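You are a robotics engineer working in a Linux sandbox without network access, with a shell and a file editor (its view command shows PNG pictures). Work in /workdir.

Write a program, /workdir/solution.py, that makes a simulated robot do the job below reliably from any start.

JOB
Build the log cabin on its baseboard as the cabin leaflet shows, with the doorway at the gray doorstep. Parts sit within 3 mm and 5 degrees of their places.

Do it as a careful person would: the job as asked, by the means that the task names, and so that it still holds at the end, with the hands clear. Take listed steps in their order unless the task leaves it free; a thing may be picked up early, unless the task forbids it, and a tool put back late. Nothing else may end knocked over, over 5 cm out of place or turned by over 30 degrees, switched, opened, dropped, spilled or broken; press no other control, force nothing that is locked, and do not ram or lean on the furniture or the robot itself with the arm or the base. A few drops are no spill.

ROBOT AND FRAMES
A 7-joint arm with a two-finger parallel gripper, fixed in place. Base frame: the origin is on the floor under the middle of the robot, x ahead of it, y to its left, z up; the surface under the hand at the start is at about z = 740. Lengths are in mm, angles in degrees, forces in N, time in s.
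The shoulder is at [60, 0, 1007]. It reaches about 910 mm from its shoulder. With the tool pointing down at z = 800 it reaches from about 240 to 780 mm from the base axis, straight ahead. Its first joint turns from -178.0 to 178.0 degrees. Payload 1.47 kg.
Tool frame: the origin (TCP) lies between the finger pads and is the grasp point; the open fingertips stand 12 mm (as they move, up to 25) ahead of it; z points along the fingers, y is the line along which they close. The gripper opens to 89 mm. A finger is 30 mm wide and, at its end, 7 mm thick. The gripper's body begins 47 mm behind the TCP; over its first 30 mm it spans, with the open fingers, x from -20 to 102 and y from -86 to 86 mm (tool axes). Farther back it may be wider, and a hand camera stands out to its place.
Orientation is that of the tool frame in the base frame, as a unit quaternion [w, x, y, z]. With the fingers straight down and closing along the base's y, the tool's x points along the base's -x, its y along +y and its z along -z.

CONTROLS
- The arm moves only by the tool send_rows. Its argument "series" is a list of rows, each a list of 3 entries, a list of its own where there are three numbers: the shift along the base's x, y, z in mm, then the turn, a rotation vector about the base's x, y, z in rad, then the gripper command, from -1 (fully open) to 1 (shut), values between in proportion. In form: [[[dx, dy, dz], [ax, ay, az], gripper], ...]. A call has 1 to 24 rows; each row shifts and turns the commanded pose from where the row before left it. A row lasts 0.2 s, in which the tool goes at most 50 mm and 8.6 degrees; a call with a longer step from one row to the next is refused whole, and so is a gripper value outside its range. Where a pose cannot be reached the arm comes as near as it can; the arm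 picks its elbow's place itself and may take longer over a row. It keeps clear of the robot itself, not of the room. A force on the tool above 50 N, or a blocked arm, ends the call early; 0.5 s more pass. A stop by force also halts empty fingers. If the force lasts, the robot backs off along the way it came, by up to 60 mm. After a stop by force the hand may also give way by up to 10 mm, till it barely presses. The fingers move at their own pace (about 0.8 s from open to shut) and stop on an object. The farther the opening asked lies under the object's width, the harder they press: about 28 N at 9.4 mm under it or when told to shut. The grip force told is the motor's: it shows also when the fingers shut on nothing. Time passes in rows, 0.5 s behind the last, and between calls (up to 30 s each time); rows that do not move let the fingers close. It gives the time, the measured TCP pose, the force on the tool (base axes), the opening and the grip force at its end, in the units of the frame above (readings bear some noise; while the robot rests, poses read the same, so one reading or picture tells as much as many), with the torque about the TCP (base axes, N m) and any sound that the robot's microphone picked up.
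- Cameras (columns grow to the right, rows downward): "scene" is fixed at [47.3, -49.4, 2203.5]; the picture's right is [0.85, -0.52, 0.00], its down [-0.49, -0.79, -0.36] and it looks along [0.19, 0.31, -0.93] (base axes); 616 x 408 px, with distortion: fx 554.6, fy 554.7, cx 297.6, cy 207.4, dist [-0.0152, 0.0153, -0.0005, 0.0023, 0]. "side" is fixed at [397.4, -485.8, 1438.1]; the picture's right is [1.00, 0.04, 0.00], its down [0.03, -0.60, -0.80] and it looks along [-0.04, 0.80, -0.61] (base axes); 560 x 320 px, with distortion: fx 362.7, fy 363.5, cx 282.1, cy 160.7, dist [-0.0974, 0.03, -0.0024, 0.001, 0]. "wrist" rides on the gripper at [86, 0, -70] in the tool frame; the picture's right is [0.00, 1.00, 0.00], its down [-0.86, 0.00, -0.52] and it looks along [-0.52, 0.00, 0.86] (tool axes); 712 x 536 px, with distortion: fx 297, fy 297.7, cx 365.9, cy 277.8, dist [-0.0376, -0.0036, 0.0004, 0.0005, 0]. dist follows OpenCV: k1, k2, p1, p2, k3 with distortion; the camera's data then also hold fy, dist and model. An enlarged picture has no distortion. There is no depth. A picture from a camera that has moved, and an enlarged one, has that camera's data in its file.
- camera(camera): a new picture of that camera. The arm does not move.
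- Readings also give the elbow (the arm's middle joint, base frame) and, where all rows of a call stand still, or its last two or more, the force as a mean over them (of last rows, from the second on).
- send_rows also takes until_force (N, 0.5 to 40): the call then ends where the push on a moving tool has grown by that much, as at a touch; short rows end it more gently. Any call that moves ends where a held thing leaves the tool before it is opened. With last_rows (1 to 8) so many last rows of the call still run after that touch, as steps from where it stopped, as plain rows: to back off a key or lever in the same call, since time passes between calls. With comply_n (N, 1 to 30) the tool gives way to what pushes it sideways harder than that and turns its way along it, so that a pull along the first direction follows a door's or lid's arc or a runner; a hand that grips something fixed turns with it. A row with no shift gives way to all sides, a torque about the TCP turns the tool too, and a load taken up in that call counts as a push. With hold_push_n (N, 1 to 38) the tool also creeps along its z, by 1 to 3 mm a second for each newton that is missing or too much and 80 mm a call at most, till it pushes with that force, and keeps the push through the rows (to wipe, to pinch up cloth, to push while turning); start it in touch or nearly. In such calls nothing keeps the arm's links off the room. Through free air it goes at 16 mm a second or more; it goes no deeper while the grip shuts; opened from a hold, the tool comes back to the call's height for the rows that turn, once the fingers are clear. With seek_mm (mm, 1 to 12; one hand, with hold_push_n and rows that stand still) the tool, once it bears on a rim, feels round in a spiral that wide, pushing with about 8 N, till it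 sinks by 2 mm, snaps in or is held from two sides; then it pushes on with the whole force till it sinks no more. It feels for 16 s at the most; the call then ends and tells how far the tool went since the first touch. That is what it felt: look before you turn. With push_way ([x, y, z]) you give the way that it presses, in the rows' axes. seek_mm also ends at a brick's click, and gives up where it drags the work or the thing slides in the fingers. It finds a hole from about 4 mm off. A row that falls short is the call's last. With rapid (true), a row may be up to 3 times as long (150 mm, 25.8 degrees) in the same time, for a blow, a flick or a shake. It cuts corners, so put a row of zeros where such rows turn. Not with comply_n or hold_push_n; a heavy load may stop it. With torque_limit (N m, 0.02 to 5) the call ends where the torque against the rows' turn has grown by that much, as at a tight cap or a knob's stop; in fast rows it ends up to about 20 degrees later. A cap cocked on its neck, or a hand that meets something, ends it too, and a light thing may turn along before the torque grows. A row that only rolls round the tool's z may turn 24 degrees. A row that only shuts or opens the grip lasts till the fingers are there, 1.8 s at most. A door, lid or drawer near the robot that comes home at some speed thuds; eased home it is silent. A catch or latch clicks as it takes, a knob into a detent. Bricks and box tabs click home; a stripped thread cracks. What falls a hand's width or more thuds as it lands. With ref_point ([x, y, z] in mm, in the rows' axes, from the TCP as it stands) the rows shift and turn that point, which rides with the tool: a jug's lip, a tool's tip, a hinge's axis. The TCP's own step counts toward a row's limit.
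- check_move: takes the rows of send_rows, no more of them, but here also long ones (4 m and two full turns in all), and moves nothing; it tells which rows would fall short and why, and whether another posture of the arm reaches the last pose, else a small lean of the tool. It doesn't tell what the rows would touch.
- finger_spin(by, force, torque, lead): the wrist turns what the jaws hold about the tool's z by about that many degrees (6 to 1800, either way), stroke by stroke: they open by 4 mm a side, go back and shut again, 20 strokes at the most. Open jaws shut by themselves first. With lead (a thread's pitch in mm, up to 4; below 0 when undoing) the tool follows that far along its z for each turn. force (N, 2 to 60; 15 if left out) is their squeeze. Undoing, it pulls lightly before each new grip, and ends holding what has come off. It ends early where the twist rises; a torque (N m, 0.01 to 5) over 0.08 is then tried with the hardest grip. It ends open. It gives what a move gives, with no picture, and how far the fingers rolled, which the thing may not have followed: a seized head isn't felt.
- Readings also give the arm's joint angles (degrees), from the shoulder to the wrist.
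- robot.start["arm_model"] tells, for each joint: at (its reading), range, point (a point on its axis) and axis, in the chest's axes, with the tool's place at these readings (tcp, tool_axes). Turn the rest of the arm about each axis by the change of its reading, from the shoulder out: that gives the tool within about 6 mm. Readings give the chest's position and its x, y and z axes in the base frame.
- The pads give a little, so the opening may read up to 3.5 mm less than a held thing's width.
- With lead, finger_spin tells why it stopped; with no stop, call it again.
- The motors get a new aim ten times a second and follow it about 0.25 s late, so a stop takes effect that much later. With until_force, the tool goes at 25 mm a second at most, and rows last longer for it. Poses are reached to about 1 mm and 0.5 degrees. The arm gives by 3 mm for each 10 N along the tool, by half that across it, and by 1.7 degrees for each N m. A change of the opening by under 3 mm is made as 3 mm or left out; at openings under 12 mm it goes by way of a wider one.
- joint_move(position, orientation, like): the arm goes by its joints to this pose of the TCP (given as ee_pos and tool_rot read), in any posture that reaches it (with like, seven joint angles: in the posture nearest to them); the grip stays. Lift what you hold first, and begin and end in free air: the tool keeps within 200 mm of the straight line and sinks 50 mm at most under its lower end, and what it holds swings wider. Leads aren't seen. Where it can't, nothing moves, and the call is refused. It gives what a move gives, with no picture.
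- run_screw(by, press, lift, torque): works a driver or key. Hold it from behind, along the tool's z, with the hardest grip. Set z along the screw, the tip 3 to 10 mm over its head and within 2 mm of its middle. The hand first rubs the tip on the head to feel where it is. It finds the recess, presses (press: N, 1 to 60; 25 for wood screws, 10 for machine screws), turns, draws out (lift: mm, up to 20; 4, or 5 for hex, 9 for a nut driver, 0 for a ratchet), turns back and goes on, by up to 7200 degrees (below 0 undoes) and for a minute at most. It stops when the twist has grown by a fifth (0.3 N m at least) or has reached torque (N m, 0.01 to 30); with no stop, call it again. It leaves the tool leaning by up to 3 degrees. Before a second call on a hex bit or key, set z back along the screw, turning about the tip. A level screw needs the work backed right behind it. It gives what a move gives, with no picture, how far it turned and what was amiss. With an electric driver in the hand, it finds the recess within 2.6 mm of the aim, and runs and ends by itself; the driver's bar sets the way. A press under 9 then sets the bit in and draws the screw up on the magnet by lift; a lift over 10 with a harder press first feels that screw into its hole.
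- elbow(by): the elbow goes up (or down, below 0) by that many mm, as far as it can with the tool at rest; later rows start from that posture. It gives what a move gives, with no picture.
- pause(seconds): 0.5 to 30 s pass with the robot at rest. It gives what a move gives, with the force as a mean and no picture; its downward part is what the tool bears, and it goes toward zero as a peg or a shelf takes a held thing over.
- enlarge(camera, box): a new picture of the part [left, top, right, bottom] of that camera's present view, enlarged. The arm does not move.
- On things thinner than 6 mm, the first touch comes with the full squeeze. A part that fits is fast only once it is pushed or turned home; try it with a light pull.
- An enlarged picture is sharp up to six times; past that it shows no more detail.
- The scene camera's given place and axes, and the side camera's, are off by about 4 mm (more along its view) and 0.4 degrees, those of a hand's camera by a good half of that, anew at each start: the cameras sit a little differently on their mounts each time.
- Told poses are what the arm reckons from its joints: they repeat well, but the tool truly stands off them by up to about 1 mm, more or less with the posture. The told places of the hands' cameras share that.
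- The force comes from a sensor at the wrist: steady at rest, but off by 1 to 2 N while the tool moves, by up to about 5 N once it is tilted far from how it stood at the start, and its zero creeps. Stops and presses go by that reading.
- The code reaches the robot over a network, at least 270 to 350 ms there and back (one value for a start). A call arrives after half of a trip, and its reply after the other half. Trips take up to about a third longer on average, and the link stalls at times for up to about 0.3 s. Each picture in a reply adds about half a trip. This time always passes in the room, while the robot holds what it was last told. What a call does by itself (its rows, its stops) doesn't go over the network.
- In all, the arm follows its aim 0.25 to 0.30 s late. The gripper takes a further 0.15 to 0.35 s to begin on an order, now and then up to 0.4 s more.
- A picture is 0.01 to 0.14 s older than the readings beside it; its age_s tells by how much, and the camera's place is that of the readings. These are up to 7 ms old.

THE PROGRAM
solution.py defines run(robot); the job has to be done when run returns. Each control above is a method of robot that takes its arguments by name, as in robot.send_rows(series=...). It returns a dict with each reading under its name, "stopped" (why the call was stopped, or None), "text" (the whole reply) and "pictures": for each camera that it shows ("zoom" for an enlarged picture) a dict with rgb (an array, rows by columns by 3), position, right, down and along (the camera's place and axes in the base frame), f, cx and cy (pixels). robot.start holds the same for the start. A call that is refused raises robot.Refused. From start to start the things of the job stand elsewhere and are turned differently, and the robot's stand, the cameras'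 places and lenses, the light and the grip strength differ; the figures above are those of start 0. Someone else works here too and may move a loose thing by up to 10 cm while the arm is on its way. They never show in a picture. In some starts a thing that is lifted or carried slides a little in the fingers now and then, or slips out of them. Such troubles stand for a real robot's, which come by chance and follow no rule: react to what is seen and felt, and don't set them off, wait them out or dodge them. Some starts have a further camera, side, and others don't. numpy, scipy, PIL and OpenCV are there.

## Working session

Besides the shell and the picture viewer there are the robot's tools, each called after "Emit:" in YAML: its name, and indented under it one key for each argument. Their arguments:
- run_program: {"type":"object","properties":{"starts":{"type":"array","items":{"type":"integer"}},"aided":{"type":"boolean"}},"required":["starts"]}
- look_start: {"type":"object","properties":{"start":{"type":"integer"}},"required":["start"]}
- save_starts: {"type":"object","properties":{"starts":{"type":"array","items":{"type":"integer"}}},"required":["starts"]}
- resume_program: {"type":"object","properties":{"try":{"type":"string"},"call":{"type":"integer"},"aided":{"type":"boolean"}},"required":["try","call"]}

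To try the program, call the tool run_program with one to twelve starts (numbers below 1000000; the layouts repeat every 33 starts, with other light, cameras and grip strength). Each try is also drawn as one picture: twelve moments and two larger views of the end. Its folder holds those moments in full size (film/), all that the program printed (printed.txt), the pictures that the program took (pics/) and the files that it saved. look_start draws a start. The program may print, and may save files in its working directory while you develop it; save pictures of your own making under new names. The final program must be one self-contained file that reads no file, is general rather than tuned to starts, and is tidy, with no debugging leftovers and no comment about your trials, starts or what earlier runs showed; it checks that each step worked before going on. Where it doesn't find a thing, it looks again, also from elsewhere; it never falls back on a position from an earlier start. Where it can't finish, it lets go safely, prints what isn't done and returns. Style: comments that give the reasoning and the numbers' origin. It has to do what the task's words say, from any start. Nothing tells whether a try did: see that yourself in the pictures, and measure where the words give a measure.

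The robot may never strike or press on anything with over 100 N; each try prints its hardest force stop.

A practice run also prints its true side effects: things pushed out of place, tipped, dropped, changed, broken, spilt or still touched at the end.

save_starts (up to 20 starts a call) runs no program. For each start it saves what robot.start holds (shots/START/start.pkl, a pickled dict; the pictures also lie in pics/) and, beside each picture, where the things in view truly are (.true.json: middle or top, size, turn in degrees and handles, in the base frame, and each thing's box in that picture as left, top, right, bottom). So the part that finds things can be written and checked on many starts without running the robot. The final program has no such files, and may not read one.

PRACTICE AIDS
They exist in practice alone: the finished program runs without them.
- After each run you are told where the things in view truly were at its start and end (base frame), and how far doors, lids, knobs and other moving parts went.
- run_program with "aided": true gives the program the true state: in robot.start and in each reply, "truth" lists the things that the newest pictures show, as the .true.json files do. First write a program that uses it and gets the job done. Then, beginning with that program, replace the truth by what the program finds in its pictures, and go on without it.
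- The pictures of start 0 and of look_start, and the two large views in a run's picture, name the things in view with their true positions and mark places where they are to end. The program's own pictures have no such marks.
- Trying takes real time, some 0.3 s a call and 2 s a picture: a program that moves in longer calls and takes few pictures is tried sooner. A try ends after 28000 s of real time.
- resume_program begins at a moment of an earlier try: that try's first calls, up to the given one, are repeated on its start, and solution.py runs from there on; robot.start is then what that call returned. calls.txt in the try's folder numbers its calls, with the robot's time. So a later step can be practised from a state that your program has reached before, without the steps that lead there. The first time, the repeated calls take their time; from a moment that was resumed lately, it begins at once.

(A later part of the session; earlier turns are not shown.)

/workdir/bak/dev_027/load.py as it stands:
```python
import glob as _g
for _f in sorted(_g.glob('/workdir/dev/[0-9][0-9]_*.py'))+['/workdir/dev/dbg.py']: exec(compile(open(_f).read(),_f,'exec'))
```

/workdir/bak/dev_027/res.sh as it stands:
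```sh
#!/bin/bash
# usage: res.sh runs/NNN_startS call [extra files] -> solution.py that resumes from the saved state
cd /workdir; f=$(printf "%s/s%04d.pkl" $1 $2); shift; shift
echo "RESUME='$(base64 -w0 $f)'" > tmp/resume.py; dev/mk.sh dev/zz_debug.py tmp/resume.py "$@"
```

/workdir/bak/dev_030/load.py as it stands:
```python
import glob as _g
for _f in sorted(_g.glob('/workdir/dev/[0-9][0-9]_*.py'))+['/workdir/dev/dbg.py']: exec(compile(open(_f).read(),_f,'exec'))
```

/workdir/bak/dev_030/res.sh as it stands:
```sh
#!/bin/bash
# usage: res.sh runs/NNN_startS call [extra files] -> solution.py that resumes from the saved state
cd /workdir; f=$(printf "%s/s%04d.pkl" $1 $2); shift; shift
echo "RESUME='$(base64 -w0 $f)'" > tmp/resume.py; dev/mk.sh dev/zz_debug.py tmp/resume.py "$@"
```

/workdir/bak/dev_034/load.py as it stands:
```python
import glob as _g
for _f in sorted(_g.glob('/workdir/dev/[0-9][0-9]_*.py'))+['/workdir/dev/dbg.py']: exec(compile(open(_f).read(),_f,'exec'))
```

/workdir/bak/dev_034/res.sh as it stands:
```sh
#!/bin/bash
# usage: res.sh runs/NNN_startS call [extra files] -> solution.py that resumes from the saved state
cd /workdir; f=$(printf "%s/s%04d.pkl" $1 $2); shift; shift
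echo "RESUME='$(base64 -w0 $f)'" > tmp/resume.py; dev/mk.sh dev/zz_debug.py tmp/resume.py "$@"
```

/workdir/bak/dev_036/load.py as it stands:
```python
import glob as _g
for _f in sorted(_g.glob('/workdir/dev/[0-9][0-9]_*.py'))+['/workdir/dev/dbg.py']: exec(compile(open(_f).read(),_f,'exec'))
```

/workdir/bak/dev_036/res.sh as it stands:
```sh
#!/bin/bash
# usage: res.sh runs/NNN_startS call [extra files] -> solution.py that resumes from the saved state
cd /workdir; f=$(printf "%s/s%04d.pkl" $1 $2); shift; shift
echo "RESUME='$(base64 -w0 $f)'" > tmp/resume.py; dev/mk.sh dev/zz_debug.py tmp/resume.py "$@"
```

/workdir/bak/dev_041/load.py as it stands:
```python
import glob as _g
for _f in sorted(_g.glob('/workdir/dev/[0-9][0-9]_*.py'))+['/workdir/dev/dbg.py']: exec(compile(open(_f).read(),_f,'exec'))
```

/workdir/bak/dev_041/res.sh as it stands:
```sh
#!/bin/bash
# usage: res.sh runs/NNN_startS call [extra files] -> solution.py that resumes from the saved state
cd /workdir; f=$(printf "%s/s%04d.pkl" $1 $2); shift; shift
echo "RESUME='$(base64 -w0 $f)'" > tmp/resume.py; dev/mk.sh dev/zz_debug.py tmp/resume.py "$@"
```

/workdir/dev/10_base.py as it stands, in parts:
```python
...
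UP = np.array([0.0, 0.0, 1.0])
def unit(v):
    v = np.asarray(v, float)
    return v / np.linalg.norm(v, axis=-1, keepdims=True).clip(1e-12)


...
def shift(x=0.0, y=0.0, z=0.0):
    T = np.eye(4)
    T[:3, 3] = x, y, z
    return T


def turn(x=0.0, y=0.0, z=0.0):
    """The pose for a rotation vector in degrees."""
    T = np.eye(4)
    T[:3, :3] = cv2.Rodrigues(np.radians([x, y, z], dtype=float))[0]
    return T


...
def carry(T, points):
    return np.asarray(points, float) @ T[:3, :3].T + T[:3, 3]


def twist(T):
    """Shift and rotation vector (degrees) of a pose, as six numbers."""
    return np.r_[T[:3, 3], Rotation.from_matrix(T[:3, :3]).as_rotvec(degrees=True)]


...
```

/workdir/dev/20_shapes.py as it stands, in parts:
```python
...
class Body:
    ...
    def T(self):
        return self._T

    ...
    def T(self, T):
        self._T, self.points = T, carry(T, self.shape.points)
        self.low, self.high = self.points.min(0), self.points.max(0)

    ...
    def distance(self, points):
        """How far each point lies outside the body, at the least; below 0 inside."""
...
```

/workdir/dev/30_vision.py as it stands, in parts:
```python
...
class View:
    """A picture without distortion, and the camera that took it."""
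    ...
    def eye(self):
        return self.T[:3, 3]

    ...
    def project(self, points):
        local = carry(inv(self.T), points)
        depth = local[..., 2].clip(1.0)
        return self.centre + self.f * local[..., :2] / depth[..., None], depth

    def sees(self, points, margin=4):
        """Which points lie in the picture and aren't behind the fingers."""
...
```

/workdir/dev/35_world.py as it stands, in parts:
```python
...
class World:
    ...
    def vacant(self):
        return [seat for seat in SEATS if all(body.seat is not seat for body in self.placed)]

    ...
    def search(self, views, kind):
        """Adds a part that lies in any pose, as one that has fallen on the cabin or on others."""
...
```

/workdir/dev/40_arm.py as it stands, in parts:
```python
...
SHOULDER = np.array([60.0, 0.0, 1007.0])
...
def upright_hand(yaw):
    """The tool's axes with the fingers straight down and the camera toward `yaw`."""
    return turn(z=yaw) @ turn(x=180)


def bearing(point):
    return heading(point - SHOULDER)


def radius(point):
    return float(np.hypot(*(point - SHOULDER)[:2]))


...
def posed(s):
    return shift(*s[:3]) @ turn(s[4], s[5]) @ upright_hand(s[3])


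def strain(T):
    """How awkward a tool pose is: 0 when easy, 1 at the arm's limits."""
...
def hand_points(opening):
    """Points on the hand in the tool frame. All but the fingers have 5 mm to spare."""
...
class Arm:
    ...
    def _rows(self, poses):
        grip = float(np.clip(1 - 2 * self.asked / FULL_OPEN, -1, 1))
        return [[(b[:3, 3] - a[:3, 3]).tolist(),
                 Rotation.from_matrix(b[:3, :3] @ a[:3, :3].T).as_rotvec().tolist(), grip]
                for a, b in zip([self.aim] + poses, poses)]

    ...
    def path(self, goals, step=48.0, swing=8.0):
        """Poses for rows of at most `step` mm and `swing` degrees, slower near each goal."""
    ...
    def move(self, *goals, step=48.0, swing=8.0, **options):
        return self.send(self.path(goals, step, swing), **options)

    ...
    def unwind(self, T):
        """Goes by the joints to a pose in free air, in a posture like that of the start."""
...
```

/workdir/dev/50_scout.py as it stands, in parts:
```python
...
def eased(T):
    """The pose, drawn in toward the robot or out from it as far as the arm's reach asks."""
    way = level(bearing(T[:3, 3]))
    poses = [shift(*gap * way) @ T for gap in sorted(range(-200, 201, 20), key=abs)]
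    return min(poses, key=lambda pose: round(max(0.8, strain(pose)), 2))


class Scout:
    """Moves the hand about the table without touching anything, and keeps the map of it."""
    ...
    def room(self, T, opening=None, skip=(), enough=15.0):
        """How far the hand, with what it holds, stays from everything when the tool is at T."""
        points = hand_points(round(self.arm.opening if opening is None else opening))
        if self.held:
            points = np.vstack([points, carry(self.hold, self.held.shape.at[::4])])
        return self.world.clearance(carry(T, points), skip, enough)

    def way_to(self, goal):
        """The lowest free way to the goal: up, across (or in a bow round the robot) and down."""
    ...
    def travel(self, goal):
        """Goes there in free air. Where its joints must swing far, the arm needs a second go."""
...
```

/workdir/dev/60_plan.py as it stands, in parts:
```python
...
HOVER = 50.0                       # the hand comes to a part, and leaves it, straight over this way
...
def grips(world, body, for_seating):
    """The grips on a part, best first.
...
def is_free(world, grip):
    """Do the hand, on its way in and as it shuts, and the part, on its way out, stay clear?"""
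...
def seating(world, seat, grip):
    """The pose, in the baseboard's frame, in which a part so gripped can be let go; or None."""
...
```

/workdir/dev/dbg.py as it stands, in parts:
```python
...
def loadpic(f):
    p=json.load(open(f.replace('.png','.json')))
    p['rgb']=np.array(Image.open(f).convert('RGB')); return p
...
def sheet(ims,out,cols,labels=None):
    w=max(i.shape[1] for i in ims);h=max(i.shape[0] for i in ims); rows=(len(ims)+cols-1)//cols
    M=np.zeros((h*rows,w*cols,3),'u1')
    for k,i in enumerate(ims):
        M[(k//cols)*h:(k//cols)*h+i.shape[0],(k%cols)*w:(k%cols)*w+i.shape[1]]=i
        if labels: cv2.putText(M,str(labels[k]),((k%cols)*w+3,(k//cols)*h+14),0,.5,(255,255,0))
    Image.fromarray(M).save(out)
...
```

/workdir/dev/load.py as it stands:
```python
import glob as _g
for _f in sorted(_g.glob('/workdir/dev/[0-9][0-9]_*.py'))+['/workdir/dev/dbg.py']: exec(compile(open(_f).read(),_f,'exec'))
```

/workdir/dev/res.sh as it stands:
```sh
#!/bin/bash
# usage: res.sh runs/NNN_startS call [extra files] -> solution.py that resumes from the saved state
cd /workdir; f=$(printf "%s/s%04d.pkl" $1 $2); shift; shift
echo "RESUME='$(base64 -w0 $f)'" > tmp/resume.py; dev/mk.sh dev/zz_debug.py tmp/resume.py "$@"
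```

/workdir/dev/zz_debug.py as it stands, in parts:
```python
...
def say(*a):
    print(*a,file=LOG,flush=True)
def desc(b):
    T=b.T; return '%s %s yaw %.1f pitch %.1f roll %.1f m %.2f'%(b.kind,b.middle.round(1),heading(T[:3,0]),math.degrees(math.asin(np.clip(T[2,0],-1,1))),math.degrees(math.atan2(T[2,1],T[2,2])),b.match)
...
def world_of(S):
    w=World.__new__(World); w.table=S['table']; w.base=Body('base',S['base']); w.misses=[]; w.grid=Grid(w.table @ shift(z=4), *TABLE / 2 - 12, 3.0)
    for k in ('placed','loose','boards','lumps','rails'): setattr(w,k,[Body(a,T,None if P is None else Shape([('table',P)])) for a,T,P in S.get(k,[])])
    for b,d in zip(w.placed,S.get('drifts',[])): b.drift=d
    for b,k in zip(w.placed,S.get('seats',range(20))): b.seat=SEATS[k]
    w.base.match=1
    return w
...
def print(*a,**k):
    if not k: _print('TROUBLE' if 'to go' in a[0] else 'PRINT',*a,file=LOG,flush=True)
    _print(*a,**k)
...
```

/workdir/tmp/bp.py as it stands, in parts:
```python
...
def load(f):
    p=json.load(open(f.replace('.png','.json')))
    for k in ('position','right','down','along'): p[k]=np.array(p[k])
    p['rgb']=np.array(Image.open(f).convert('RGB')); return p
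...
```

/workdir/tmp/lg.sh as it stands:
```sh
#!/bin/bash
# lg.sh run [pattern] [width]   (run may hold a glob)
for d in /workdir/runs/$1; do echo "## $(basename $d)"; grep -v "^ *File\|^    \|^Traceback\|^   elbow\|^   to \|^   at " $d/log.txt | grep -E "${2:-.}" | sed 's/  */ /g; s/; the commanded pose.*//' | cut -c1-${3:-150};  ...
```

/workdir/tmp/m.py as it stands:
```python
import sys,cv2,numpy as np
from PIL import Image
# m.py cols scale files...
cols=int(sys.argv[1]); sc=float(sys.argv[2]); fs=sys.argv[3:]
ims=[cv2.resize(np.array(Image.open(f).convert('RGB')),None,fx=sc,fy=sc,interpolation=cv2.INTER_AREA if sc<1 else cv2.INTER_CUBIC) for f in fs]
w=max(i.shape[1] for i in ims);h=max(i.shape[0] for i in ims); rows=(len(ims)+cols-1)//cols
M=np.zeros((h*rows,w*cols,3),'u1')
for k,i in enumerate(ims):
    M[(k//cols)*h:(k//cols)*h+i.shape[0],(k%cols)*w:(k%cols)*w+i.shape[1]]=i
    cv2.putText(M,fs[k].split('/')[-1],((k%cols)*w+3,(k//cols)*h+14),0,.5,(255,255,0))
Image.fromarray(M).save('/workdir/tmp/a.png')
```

View /workdir/runs/041_start70/film.png

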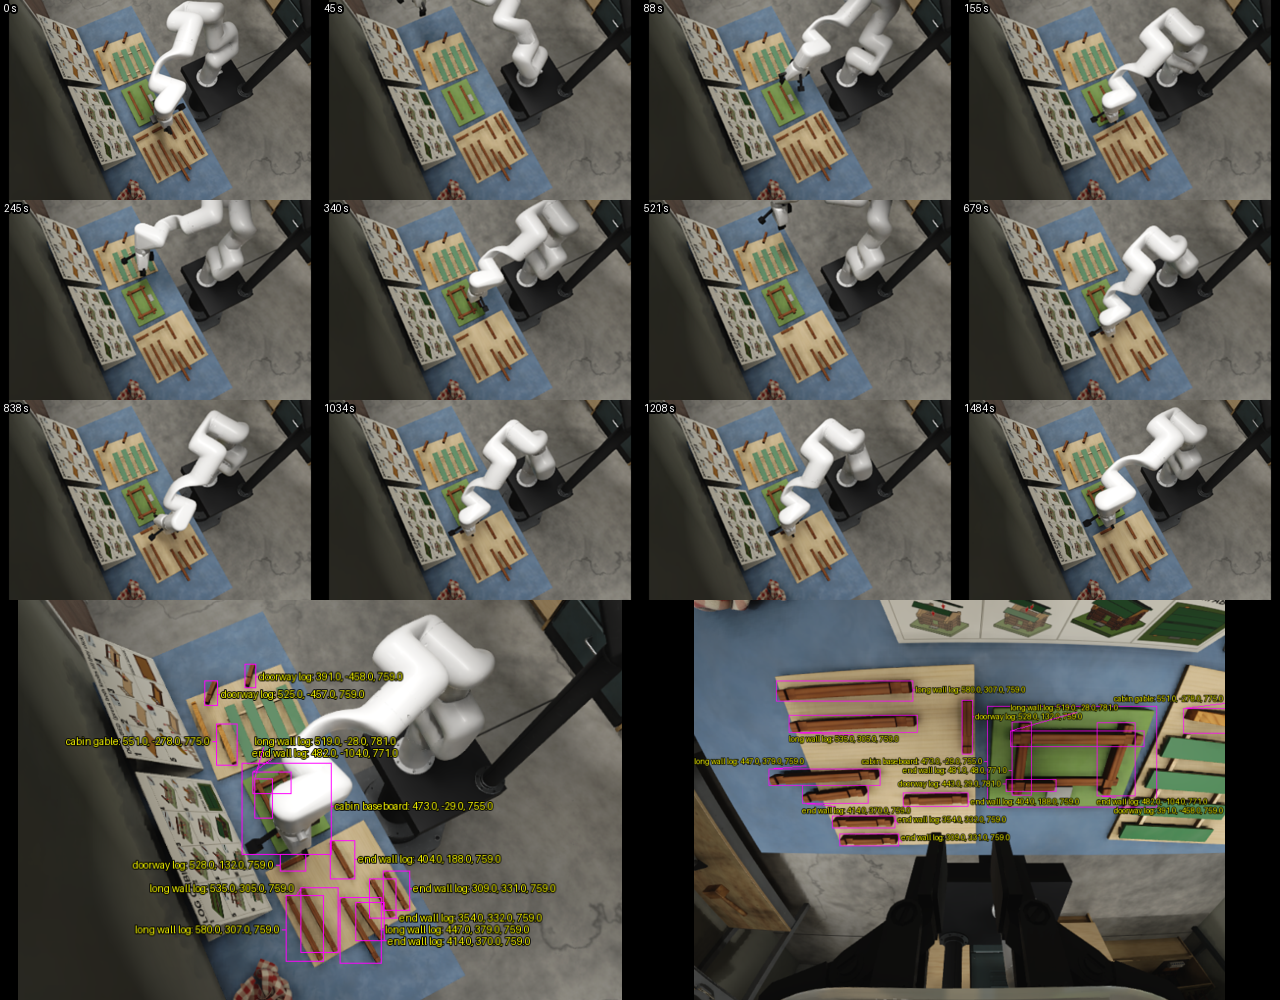

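```bash
cd /workdir; tmp/lg.sh "041_*" "TROUBLE|short|  ! |PRINT|stock|shove|drag|unwind" 170 | grep -v "left the tool"; grep -B6 -A8 "near the robot" runs/041_start66/log.txt | cut -c1-250;  grep -B12 -A8 "no free way" runs/041_start71/log.txt | cut -c1-250
```

```text
## 041_start66
146 stock: missing {'long': 1} surplus {}
181 stock done: missing {} surplus {} []
TROUBLE With 18 parts to go: the long log has slid in the fingers.
222 stock: missing {} surplus {}
257 stock done: missing {} surplus {} []
795 stock: missing {'slat': 1} surplus {}
 short: from [ -12.5 406.6 1044.8 44.6 16.4 -14.9] [83.6, -24.0, 22.3, 130.9, -11.3, 59.8, 65.3] 
 short: from [ -84.8 479. 1044.4 44.5 16.3 -15. ] [121.1, -3.3, -5.6, 111.9, -23.2, 64.5, 79.9] 
 short: from [ -85.1 479.7 1044.4 44.5 16.3 -15. ] [121.1, -3.2, -5.6, 111.8, -23.2, 64.5, 79.8] 
 unwind 814 [117.2, 10.6, -11.7, 85.7, 2.2, 83.8, -1.3] [105.7, 10.5, 1.2, 85.5, -0.2, 83.9, 0.2] clock: 1436.8
 ! 815 send_rows stopped in row 15: the arm was blocked (arm near the robot's body)
TROUBLE With 3 parts to go: stopped in row 15: the arm was blocked (arm near the robot's body)
816 stock: missing {'slat': 1} surplus {}
853 stock done: missing {} surplus {} []
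PRINT The cabin is built; each part was seen in its seat.
## 041_start67
 unwind 5 [120.1, -16.9, -123.4, 85.3, -14.0, 85.2, 9.8] [-10.9, 10.5, -2.3, 85.5, 0.3, 84.0, -0.3] clock: 13.9
889 shove [492.2 281.6 884.4] [486.6 286.8 884.4]
PRINT The cabin is built; each part was seen in its seat.
## 041_start68
PRINT The cabin is built; each part was seen in its seat.
## 041_start69
PRINT The cabin is built; each part was seen in its seat.
## 041_start70
 unwind 19 [81.2, -13.4, -140.4, 85.1, -8.7, 84.7, 6.0] [-62.9, 10.5, -2.6, 85.6, 0.3, 83.9, -0.2] clock: 35.5
TROUBLE With 16 parts to go: the doorway log slipped out.
289 stock: missing {'door': 1} surplus {}
325 stock done: missing {} surplus {} []
PRINT Not done: the right doorway log of course 2 isn't in; the left end log of course 3 isn't in; the right end log of course 3 isn't in; the back long log of course 4 i
## 041_start71
 unwind 5 [48.1, 25.3, -74.8, 84.8, 24.3, 88.1, -16.4] [-8.3, 10.5, -1.4, 85.6, 0.3, 83.9, 0.0] clock: 12.8
TROUBLE With 13 parts to go: the long log has slid in the fingers.
377 stock: missing {'door': 1} surplus {}
414 stock done: missing {} surplus {} []
822 stock: missing {'slat': 1} surplus {}
854 stock done: missing {} surplus {} []
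TROUBLE With 1 parts to go: there is no free way for the hand.
898 stock: missing {} surplus {}
 short: from [ 26.9 368.1 1044.8 44.5 16.5 -15. ] [84.3, -34.2, 17.1, 139.1, -9.1, 60.1, 58.8] 
 short: from [ -89.4 484.3 1044. 44.9 16.6 -14.9] [137.9, -2.4, -21.9, 110.8, -23.8, 64.6, 80.1] 
 short: from [ -88.8 484.1 1044.1 44.9 16.6 -14.9] [137.9, -2.5, -21.9, 111.0, -23.9, 64.5, 80.1] 
 unwind 917 [131.4, 11.5, -27.9, 85.7, 5.6, 84.1, -3.8] [105.3, 10.4, 2.0, 85.7, -0.4, 83.8, 0.3] clock: 1616.2
937 stock done: missing {} surplus {} []
PRINT The cabin is built; each part was seen in its seat.
## 041_start72
204 stock: missing {'door': 1} surplus {}
256 stock done: missing {} surplus {} ['door [561. 164.4 773.6] yaw 6.3 pitch -0.1 roll 179.8 m 0.69']
553 stock: missing {'end': 1} surplus {}
587 stock done: missing {} surplus {} []
863 shove [550.3 301.3 884.6] [544.9 307. 884.6]
PRINT The cabin is built; each part was seen in its seat.
## 041_start73
TROUBLE With 14 parts to go: stopped in row 6: the force on the tool changed by as much as was asked
TROUBLE With 14 parts to go: the end log isn't where it was seen.
304 stock: missing {} surplus {}
339 stock done: missing {} surplus {} []
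 unwind 415 [55.4, -18.8, -119.0, 84.8, -16.4, 86.1, 11.4] [-72.8, 10.6, -2.4, 85.3, 0.3, 84.2, -0.3] clock: 737.4
 unwind 678 [65.7, -23.3, -109.0, 84.8, -22.0, 87.4, 15.0] [-56.5, 10.5, -2.3, 85.6, 0.2, 83.9, -0.3] clock: 1198.5
825 shove [507.2 7.5 850.1] [499.3 8.9 850.1]
833 shove [ 479.4 -142. 850.1] [ 471.5 -140.5 850.1]
PRINT The cabin is built; each part was seen in its seat.
## 041_start74
 unwind 53 [105.0, 33.0, -83.1, 83.3, 32.6, 92.0, -21.4] [47.5, 10.3, -1.8, 85.7, 0.2, 83.9, -0.3] clock: 92.5
 unwind 172 [54.5, 21.5, -67.7, 84.8, 19.7, 87.0, -13.4] [0.7, 10.8, -0.3, 85.1, 0.0, 84.3, 0.1] clock: 315.9
TROUBLE With 13 parts to go: the long log has slid in the fingers.
PRINT The cabin is built; each part was seen in its seat.
## 041_start75
575 stock: missing {'long': 1} surplus {}
608 stock done: missing {} surplus {} []
859 stock: missing {'slat': 1} surplus {}
 unwind 872 [-69.8, -18.2, 120.9, 84.8, 15.6, 85.7, -10.8] [59.5, 10.5, 2.6, 85.6, -0.5, 83.9, 0.2] clock: 1552.3
896 stock done: missing {} surplus {} []
PRINT The cabin is built; each part was seen in its seat.
## 041_start76
560 shove [411.8 190. 850.3] [419.3 190.6 850.3]
674 shove [472.2 -3.9 868.5] [471.6 3.6 868.5]
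PRINT The cabin is built; each part was seen in its seat.
   short: from [ -85.1  479.7 1044.4   44.5   16.3  -15. ] [121.1, -3.2, -5.6, 111.8, -23.2, 64.5, 79.8] 
   to [-175.   569.3 1044.6   44.7   16.5  -14.9] strain 0.00 
   at [ -85.1  479.6 1044.4   44.6   16.3  -14.9] [121.1, -3.2, -5.6, 111.8, -23.2, 64.5, 79.8] [0.1, -0.2, -0.5]
   unwind 814 [117.2, 10.6, -11.7, 85.7, 2.2, 83.8, -1.3] [105.7, 10.5, 1.2, 85.5, -0.2, 83.9, 0.2] clock: 1436.8
ee_pos: [-92.9, 507.6, 1079.5]
tool_rot: [0.0,
   ! 815 send_rows stopped in row 15: the arm was blocked (arm near the robot's body); the commanded pose is now the measured one [0.1, -0.1, -1.4]
TROUBLE With 3 parts to go: stopped in row 15: the arm was blocked (arm near the robot's body); the commanded pose is now the measured one.
816  stock: missing {'slat': 1} surplus {}
853  stock done: missing {} surplus {} []
853 fetch lower front roof slat
860 == lower back roof slat off 0.39 [ 0.4  0.7 -0.8  1.4  0.1  0.1] m 0.75 t 1512
860 fetch lower front roof slat
867  examine slat [436.8 158.4 760.3] yaw 146.6 pitch 0.0 roll -0.0 m 0.50
876  pick slat [436.8 158.3 760.3] yaw 146.6 pitch 0.0 roll -0.0 m 0.72 hold [-12.   0.  23.] lean 0 open 52.6 -> 32.8
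880  line_up dhold [0.49, -0.06, -0.06, 0.0, 0.13, 0.08] m 0.69 dbase [0.53, -0.02, 0.02] m 0.56
   ! 821 send_rows stopped in row 11: the held thing left the tool; the commanded pose is now the measured one [0.0, 0.0, -0.6]
   SLIP at [510.  259.9 905.4] t 1458.1 since grip 6.8 opening 0.0
TROUBLE With 1 parts to go: stopped in row 11: the held thing left the tool; the commanded pose is now the measured one.
822  stock: missing {'slat': 1} surplus {}
854  stock done: missing {} surplus {} []
854 fetch upper front roof slat
861 == lower back roof slat off 0.39 [-0.2  1.1 -0.5  1.5  0.   0. ] m 0.79 t 1522
867 == lower front roof slat off 0.32 [ 0.6 -0.4  0.6  1.3  0.  -0. ] m 0.77 t 1530
873 == upper back roof slat off 0.35 [-0.3 -0.1  1.   1.6 -0.1  0.1] m 0.67 t 1538
873 fetch upper front roof slat
880  examine slat [519.2 263.2 760.6] yaw 168.9 pitch 2.2 roll -1.2 m 0.54
889  pick slat [519.4 263.  760.6] yaw 168.9 pitch 2.2 roll -1.2 m 0.78 hold [-17.   0.  23.] lean 2 open 52.6 -> 32.8
TROUBLE With 1 parts to go: there is no free way for the hand.
898  put slat [512.1 167.  752.4] yaw -135.3 pitch -0.1 roll 0.1 m 0.78
898  stock: missing {} surplus {}
   short: from [  26.9  368.1 1044.8   44.5   16.5  -15. ] [84.3, -34.2, 17.1, 139.1, -9.1, 60.1, 58.8] 
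   to [-135.3  531.3 1045.    44.6   16.5  -14.9] strain 0.00 
   at [ -89.4  484.3 1044.    44.9   16.6  -14.9] [137.9, -2.4, -21.9, 110.8, -23.8, 64.6, 80.1] [-0.2, -0.3, -0.6]
   short: from [ -89.4  484.3 1044.    44.9   16.6  -14.9] [137.9, -2.4, -21.9, 110.8, -23.8, 64.6, 80.1] 
   to [-135.3  531.3 1045.    44.6   16.5  -14.9] strain 0.00 
   at [ -88.8  484.1 1044.1   44.9   16.6  -14.9] [137.9, -2.5, -21.9, 111.0, -23.9, 64.5, 80.1] [-0.3, -0.2, -0.7]
```

```bash
cd /workdir; cat > tmp/t56.py <<'EOF'
def TEST(b):
    a=b.arm; r=b.robot
    A=np.array([26.9,368.1,1044.8,44.5,16.5,-15.])
    b.travel(posed(A)); say('at',a.stance,a.readings['joint angles'])
    def probe(name,d):
        P=[posed(A+d)]+[posed(A+d+np.array([-20,20,0,0,0,0])*k) for k in range(1,13)]
        say(name,r.check_move(series=a._rows(P))['text'][:500].replace('\n',' | '))
    probe('same',np.zeros(6))
    for name,d in (('z+60',[0,0,60,0,0,0]),('z-60',[0,0,-60,0,0,0]),('z-150',[0,0,-150,0,0,0]),('yaw+20',[0,0,0,20,0,0]),('yaw-20',[0,0,0,-20,0,0]),('lean/2',[0,0,0,0,-8,7.5]),('lean0',[0,0,0,0,-16.5,15]),('out',[60,60,0,0,0,0]),('in',[-40,-40,0,0,0,0])):
        probe(name,np.array(d,float))
    s=a.move(posed(A+np.array([-20,20,0,0,0,0])*9)); say(s,a.stance,a.readings['text'])
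    for c in ('scene','side'):
        try: r.camera(camera=c)
        except r.Refused: pass
EOF
grep -n "^8[0-9][0-9] fetch" runs/041_start71/log.txt; ls runs/041_start71 | grep -E "^[sk]"|head -12; dev/res.sh runs/041_start71 $(ls runs/041_start71 | grep -E "^s0" | head -1 | sed 's/s0*//;s/.pkl//') tmp/t56.py
```

```text
141:805 fetch upper front roof slat
149:854 fetch upper front roof slat
153:873 fetch upper front roof slat
k0377.pkl
k0822.pkl
k0898.pkl
s0061.pkl
s0095.pkl
s0127.pkl
s0162.pkl
s0195.pkl
s0228.pkl
s0261.pkl
s0291.pkl
s0318.pkl
```

Emit:
resume_program:
  try: "041_start71"
  call: 61

```text
start 71: the program ran to its end; ended at 128 s after 14 calls; force stops 0; side effects: none; picture: runs/042_start71/film.png
truly, at the start (base frame, mm): cabin baseboard middle [389.0, 404.0, 755.0], turned -49.0 degrees; end wall log middle [-27.0, 523.0, 759.0], turned -43.0 degrees; end wall log middle [61.0, 418.0, 759.0], turned -71.0 degrees; doorway log middle [218.0, 496.0, 759.0], turned -80.0 degrees; doorway log middle [277.0, 584.0, 759.0], turned 47.0 degrees; long wall log middle [89.0, 600.0, 759.0], turned -43.0 degrees; end wall log middle [3.0, 556.0, 759.0], turned -43.0 degrees; end wall log middle [111.0, 458.0, 759.0], turned -43.0 degrees; doorway log middle [488.0, -24.0, 750.0], turned 141.0 degrees; doorway log middle [585.0, 15.0, 759.0], turned -80.0 degrees; long wall log middle [119.0, 634.0, 759.0], turned -43.0 degrees; end wall log middle [34.0, 590.0, 759.0], turned -43.0 degrees; end wall log middle [141.0, 491.0, 759.0], turned -43.0 degrees; long wall log middle [149.0, 667.0, 759.0], turned -43.0 degrees; long wall log middle [180.0, 700.0, 759.0], turned -43.0 degrees; cabin gable middle [587.0, 255.0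, 775.0], turned -45.0 degrees
truly, at the end (base frame, mm): cabin baseboard middle [389.0, 404.0, 755.0], turned -49.0 degrees; end wall log middle [-27.0, 523.0, 759.0], turned -43.0 degrees; end wall log middle [61.0, 418.0, 759.0], turned -71.0 degrees; doorway log middle [218.0, 496.0, 759.0], turned -80.0 degrees; doorway log middle [277.0, 584.0, 759.0], turned 47.0 degrees; long wall log middle [89.0, 600.0, 759.0], turned -43.0 degrees; end wall log middle [3.0, 556.0, 759.0], turned -43.0 degrees; end wall log middle [111.0, 458.0, 759.0], turned -43.0 degrees; doorway log middle [488.0, -24.0, 750.0], turned 141.0 degrees; doorway log middle [585.0, 15.0, 759.0], turned -80.0 degrees; long wall log middle [119.0, 634.0, 759.0], turned -43.0 degrees; end wall log middle [34.0, 590.0, 759.0], turned -43.0 degrees; end wall log middle [141.0, 491.0, 759.0], turned -43.0 degrees; long wall log middle [149.0, 667.0, 759.0], turned -43.0 degrees; long wall log middle [180.0, 700.0, 759.0], turned -43.0 degrees; cabin gable middle [587.0, 255.0, 775.0], turned -45.0 degrees
```

```bash
cd /workdir; cat runs/042_start71/log.txt | cut -c1-600; ls runs/042_start71/pics
```

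```text
at [  26.9  368.1 1044.8   44.5   16.5  -15. ] [73.9, -36.4, 25.3, 139.1, -2.2, 59.9, 52.7]
same would fall short: row 7, 8, 9, 10, 11, 12, 13 (row 7: the arm would meet the robot's body; short by 9.0 mm and 0.0 degrees; another posture of the arm reaches the last pose)
z+60 would fall short: row 8, 9, 10, 11, 12, 13 (row 8: the arm would meet the robot's body; short by 28.0 mm and 0.0 degrees; another posture of the arm reaches the last pose)
z-60 would fall short: row 7, 8, 9, 10, 11, 12, 13 (row 7: the arm would meet the robot's body; short by 19.0 mm and 0.0 degrees; another posture of the arm reaches the last pose)
z-150 every row is in reach
yaw+20 would fall short: row 7, 8, 9, 10, 11, 12, 13 (row 7: the arm would meet the robot's body; short by 9.0 mm and 0.0 degrees; another posture of the arm reaches the last pose)
yaw-20 would fall short: row 8, 9, 10, 11, 12, 13 (row 8: the arm would meet the robot's body; short by 28.0 mm and 0.0 degrees; another posture of the arm reaches the last pose)
lean/2 every row is in reach
lean0 would fall short: row 13 (row 13: the arm is stretched; short by 10.0 mm and 0.0 degrees; no clear posture reaches the last pose from here; it does with the tool turned by [11.0, 11.0, 0.0] degrees about the base axes)
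out every row is in reach
in would fall short: row 7, 8, 9, 10, 11, 12, 13 (row 7: the arm would meet the robot's body; short by 19.0 mm and 0.0 degrees; another posture of the arm reaches the last pose)
   short: from [  26.9  368.1 1044.8   44.5   16.5  -15. ] [73.9, -36.4, 25.3, 139.1, -2.2, 59.9, 52.7] 
   to [-153.1  548.1 1044.8   44.5   16.5  -15. ] strain 0.00 
   at [ -86.   481.3 1045.1   44.6   16.3  -14.9] [124.6, -2.9, -9.0, 111.3, -23.1, 64.8, 79.6] [-0.1, -0.1, 0.2]
the arm fell short [ -86.   481.3 1045.1   44.6   16.3  -14.9] clock: 127.2
ee_pos: [-86.3, 480.7, 1045.1]
tool_rot: [-0.082, 0.908, 0.373, 0.173]
contact_force: [-0.1, -0.1, 0.2]
ft_torque: [0.02, 0.0, 0.01]
opening: 0.0
grip_force: 23.0
joint angles: [124.6, -2.9, -9.0, 111.3, -23.1, 64.8, 79.6]
elbow: [45.8, 34.8, 1302.0]
out of reach, approached as far as the arm can: row 5 (row 5: the arm would meet the robot's body; short by 33.0 mm and 0.0 degrees)
joints allow a turn about the tool's z of: [20.0, -250.0]
chest position: [0.0, 0.1, 1007.1]
chest axes: [[1.0, 0.0, 0.0], [0.0, 1.0, 0.0], [0.0, 0.0, 1.0]]
END
094_scene.json
094_scene.png
095_side.json
095_side.png
```

```bash
cd /workdir; python3 tmp/m.py 2 1.2 runs/042_start71/pics/094_scene.png runs/042_start71/pics/095_side.png; python3 - <<'EOF'
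import json,glob
for n in (0,4,5,8,19):
    for c in ('scene','side'):
        try: print(n,c,json.load(open('/workdir/shots/%d/pics/000_%s.json'%(n,c)))['position'])
        except Exception as e: pass
print(json.load(open('/workdir/runs/042_start71/pics/094_scene.json')))
EOF
```

```text
0 scene [47.3, -49.4, 2203.5]
0 side [397.4, -485.8, 1438.1]
4 scene [527.6, 72.8, 1898.2]
4 side [-224.9, 945.3, 1622.1]
5 scene [387.2, 374.2, 1877.7]
5 side [280.3, -486.0, 1443.0]
8 scene [222.7, 655.3, 1815.0]
8 side [-447.5, 722.0, 1435.7]
19 scene [16.6, 359.1, 1877.1]
19 side [-594.4, 406.6, 1399.2]
{'position': [539.2, 406.5, 2208.3], 'right': [-0.2292, 0.9734, 0.0], 'down': [0.9577, 0.2255, -0.1791], 'along': [-0.1743, -0.041, -0.9838], 'f': 554.6, 'cx': 297.6, 'cy': 207.4, 'fy': 554.7, 'dist': [-0.0152, 0.0153, -0.0005, 0.0023, 0], 'model': 'radial', 'age_s': 0.091}
```

View /workdir/tmp/a.png

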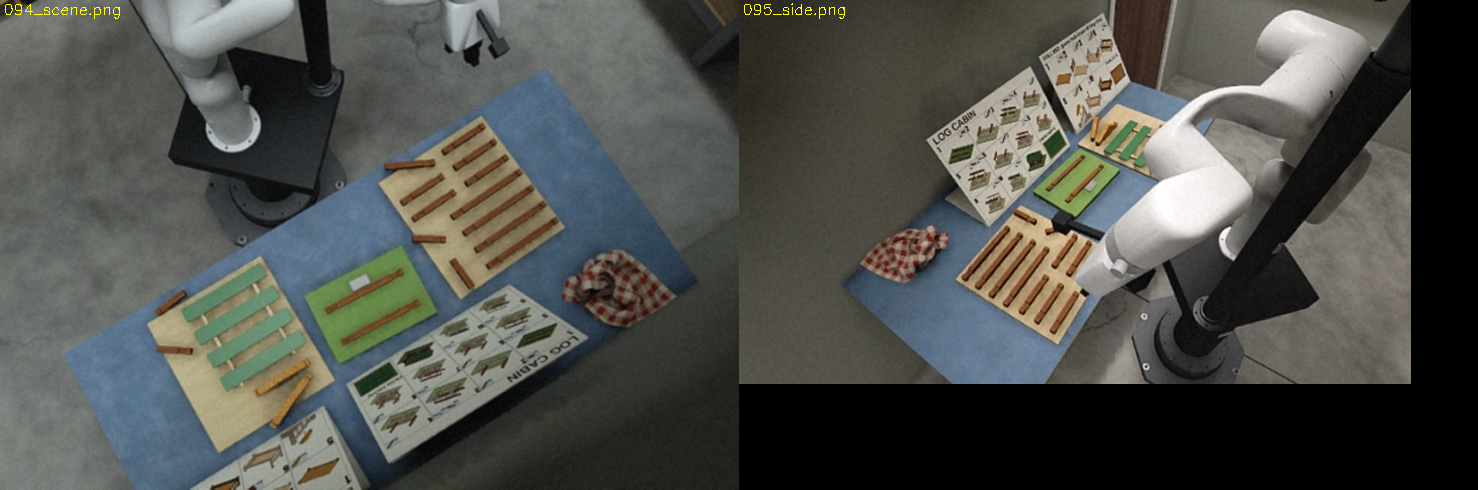

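```bash
cd /workdir; python3 - <<'EOF'
exec(open('/workdir/dev/load.py').read())
v=View(loadpic('runs/042_start71/pics/094_scene.png'))
def ray(v,u,z):
    d=v.T[:3,:3]@np.r_[(np.array(u)-v.centre)/v.f,1]; return v.eye+d*(z-v.eye[2])/d[2]
print(ray(v,(268,70),740),ray(v,(193,110),740))
ims=[];lab=[]
for n in range(33):
    for c in ('scene','side'):
        f='shots/%d/pics/000_%s.png'%(n,c)
        if not os.path.exists(f): continue
        v=View(loadpic(f)); P=np.array([[-172,222,z] for z in np.arange(740,1500,20.)]); px,dep=v.project(P)
        if v.sees(P).sum()>6:
            im=(255*(v.rgb/255)**.7).astype('u1').copy()
            for p in px[v.sees(P)]: cv2.circle(im,tuple(int(x) for x in p),2,(255,0,0),-1)
            ims.append(cv2.resize(im,(330,210),interpolation=cv2.INTER_AREA)); lab.append('%d %s'%(n,c))
print(len(ims)); sheet(ims[:25],'tmp/a.png',5,lab)
EOF
```

```text
[-84.92 173.88 740.  ] [ 77.81  -0.83 740.  ]
49
```

View /workdir/tmp/a.png

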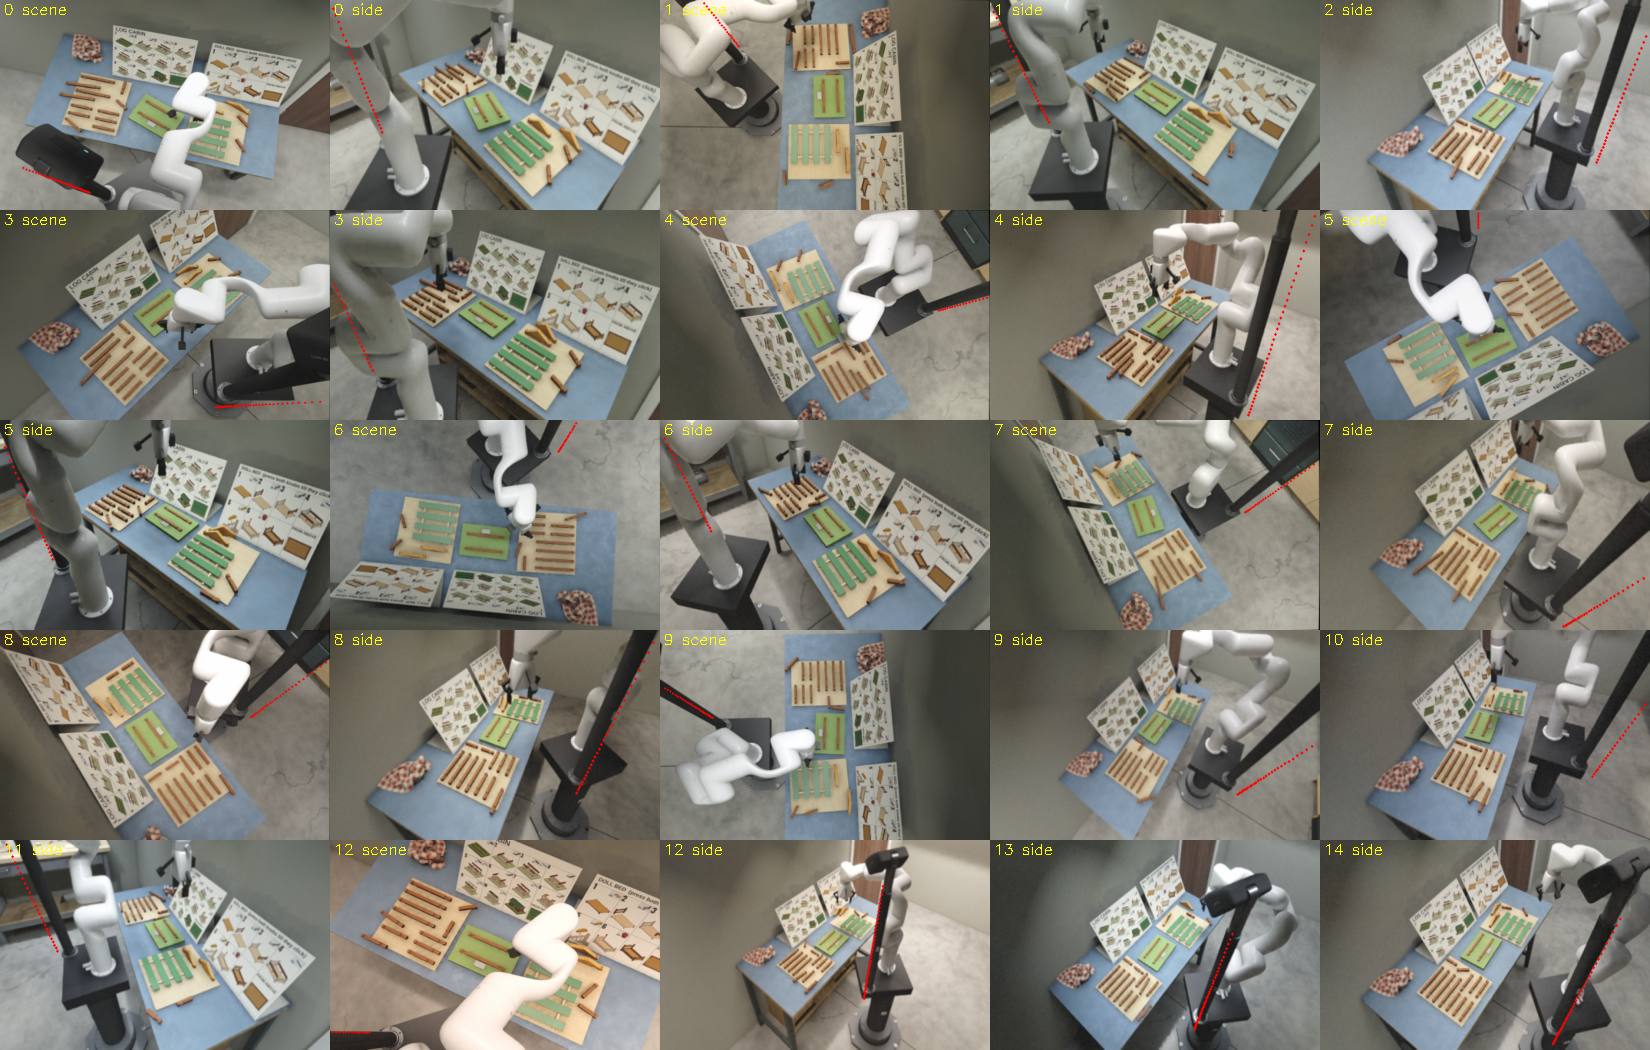

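```bash
cd /workdir; cat > tmp/t56.py <<'EOF'
import re
def TEST(b):
    a=b.arm; r=b.robot
    def P(be,rad,z): return shift(*SHOULDER[:2],z)@turn(z=be)@shift(x=rad)@upright_hand(0)
    b.travel(P(70,530,1060)); a.unwind(P(70,530,1060)); say('at',a.stance,a.readings['joint angles'])
    for z in (790,880,960,1040,1100):
        out=[]
        for rad in (300,380,460,530,600,660,700):
            if strain(P(90,rad,z))>1: continue
            bs=[70]+list(np.arange(92,137,2.0))
            t=r.check_move(series=a._rows([P(x,rad,z) for x in bs]))['text']
            m=re.search(r'\(row (\d+): ([^;]*)',t)
            out.append('r%d:%s'%(rad,'%d%s'%(bs[int(m[1])-1],'' if 'body' in m[2] else '?'+m[2]) if m else 'all'))
        say(z,out)
EOF
dev/res.sh runs/041_start71 61 tmp/t56.py
```

```text
(no output)
```

Emit:
resume_program:
  try: "041_start71"
  call: 61

```text
start 71: the program ran to its end; ended at 134 s after 32 calls; force stops 0; side effects: none; picture: runs/043_start71/film.png
truly, at the start (base frame, mm): cabin baseboard middle [389.0, 404.0, 755.0], turned -49.0 degrees; end wall log middle [-27.0, 523.0, 759.0], turned -43.0 degrees; end wall log middle [61.0, 418.0, 759.0], turned -71.0 degrees; doorway log middle [218.0, 496.0, 759.0], turned -80.0 degrees; doorway log middle [277.0, 584.0, 759.0], turned 47.0 degrees; long wall log middle [89.0, 600.0, 759.0], turned -43.0 degrees; end wall log middle [3.0, 556.0, 759.0], turned -43.0 degrees; end wall log middle [111.0, 458.0, 759.0], turned -43.0 degrees; doorway log middle [488.0, -24.0, 750.0], turned 141.0 degrees; doorway log middle [585.0, 15.0, 759.0], turned -80.0 degrees; long wall log middle [119.0, 634.0, 759.0], turned -43.0 degrees; end wall log middle [34.0, 590.0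, 759.0], turned -43.0 degrees; end wall log middle [141.0, 491.0, 759.0], turned -43.0 degrees; long wall log middle [149.0, 667.0, 759.0], turned -43.0 degrees; long wall log middle [180.0, 700.0, 759.0], turned -43.0 degrees; cabin gable middle [587.0, 255.0, 775.0], turned -45.0 degrees
truly, at the end (base frame, mm): cabin baseboard middle [389.0, 404.0, 755.0], turned -49.0 degrees; end wall log middle [-27.0, 523.0, 759.0], turned -43.0 degrees; end wall log middle [61.0, 418.0, 759.0], turned -71.0 degrees; doorway log middle [218.0, 496.0, 759.0], turned -80.0 degrees; doorway log middle [277.0, 584.0, 759.0], turned 47.0 degrees; long wall log middle [89.0, 600.0, 759.0], turned -43.0 degrees; end wall log middle [3.0, 556.0, 759.0], turned -43.0 degrees; end wall log middle [111.0, 458.0, 759.0], turned -43.0 degrees; doorway log middle [488.0, -24.0, 750.0], turned 141.0 degrees; doorway log middle [585.0, 15.0, 759.0], turned -80.0 degrees; long wall log middle [119.0, 634.0, 759.0], turned -43.0 degrees; end wall log middle [34.0, 590.0, 759.0], turned -43.0 degrees; end wall log middle [141.0, 491.0, 759.0], turned -43.0 degrees; long wall log middle [149.0, 667.0, 759.0], turned -43.0 degrees; long wall log middle [180.0, 700.0, 759.0], turned -43.0 degrees; cabin gable middle [587.0, 255.0, 775.0], turned -45.0 degrees
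```

```bash
cd /workdir; cat runs/043_start71/log.txt | cut -c1-400; python3 - <<'EOF'
exec(open('/workdir/dev/load.py').read())
out=[]
for n in range(33):
    bs=[]
    for f in glob.glob('shots/%d/pics/*.true.json'%n):
        for x in json.load(open(f))['things']:
            c=np.array(x['centre']); bs.append((round(bearing(c)),round(radius(c)),round(x['yaw'])))
    if max(bs)[0]>92: print(n,sorted(set(bs))[-2:])
EOF
```

```text
   unwind 63 [48.2, 10.9, 24.8, 89.4, -4.8, 80.8, 3.2] [67.8, 10.3, 2.5, 89.0, -0.6, 80.8, 0.4] clock: 122.7
ee_pos: [241.4, 498.1, 1060.6]
tool_rot: [0.001
at [ 241.7  498.7 1060.6   70.    -0.1   -0.1] [67.8, 10.3, 2.5, 89.0, -0.6, 80.8, 0.4]
790 ['r300:124', 'r380:all', 'r460:all', 'r530:all', 'r600:all', 'r660:all', 'r700:all']
880 ['r300:124', 'r380:all', 'r460:all', 'r530:all', 'r600:all', 'r660:all', 'r700:all']
960 ['r300:124', 'r380:all', 'r460:all', 'r530:all', 'r600:all', 'r660:all']
1040 ['r300:124', 'r380:all', 'r460:all', 'r530:all', 'r600:all']
1100 ['r300:124', 'r380:all', 'r460:all', 'r530:all', 'r600:all']
END
0 [(98, 613, -45), (103, 586, -72)]
1 [(91, 532, -42), (99, 473, -50)]
3 [(102, 643, -43), (105, 618, -43)]
5 [(96, 559, -43), (99, 530, -43)]
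6 [(87, 560, -43), (96, 566, -21)]
8 [(97, 603, -45), (104, 604, -47)]
12 [(95, 573, -45), (104, 574, 135)]
13 [(95, 573, -45), (102, 510, -48)]
15 [(94, 644, -46), (100, 670, 143)]
16 [(95, 644, -45), (98, 598, -72)]
17 [(95, 621, 150), (96, 515, -44)]
19 [(100, 657, -45), (102, 747, 44)]
20 [(98, 769, 136), (100, 657, -45)]
25 [(92, 587, -44), (95, 557, -44)]
27 [(95, 644, -45), (98, 616, -45)]
28 [(101, 653, -45), (107, 715, 136)]
30 [(97, 757, 129), (100, 657, -45)]
31 [(88, 642, -45), (98, 663, 173)]
32 [(90, 674, -47), (97, 667, -49)]
```

```bash
cd /workdir; cat > tmp/t57.py <<'EOF'
exec(open('/workdir/dev/load.py').read())
class FA(Arm):
    def __init__(s,T): s.aim=T; s.readings={'opening':32.8,'joint angles':[0]*7}
    @property
    def stance(s): return stance(s.aim)
    @property
    def pose(s): return s.aim
w=world_of('runs/041_start71/s0873.pkl'); seat=w.vacant[0]
b=[b for b in w.loose if b.kind=='slat'][0]; b.match=.54
print(desc(b)); b.T=shift(519.4,263,760.6)@turn(z=168.9)@turn(y=-2.2)@turn(x=-1.2)
for g in grips(w,b,True):
    pose=seating(w,seat,g) if is_free(w,g) else None
    if pose is not None: break
print(twist(g.hold),stance(g.T))
s=Scout.__new__(Scout); s.world=w; s.arm=FA(g.T@shift(z=-HOVER)); w.loose.remove(b); s.held=b; s.hold=g.hold
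place=w.base.T@pose; T=place@inv(g.hold)
aside=32*unit(place[:3,0]*[1,1,0])*np.sign(place[:3,0]@T[:3,0]); goal=eased(shift(*aside+70*UP)@T)
print(stance(s.arm.aim),strain(s.arm.aim),s.room(s.arm.aim),stance(goal),strain(goal),s.room(goal))
try: print(len(s.way_to(goal)))
except Trouble as t: print(t)
for h in range(0,200,25):
    P=shift(z=h)@s.arm.aim; pts=carry(P,np.vstack([hand_points(33),carry(s.hold,b.shape.at[::4])]))
    print(h,round(s.room(P),1),[(o.kind,o.distance(pts).min().round(1)) for o in w.obstacles if o.distance(pts).min()<15])
EOF
python3 tmp/t57.py
```

```text
slat [518.7 263.4 761.8] yaw -11.2 pitch -2.6 roll 1.9 m 0.54
[  -7.      0.     23.01   -0.   -180.     -0.  ] [527.04 261.01 783.32 -11.12   1.6    1.93]
[528.72 259.61 833.27 -11.12   1.6    1.93] 0.0 11.256779912821116 [349.23 421.32 961.54 131.06  15.07 -17.36] 0.0 15.0
there is no free way for the hand
0 11.3 [('door', np.float64(14.2)), ('long', np.float64(11.3))]
25 5.6 [('slat', np.float64(5.6))]
50 10.6 [('slat', np.float64(10.6))]
75 15.0 []
100 15.0 []
125 15.0 []
150 15.0 []
175 15.0 []
```

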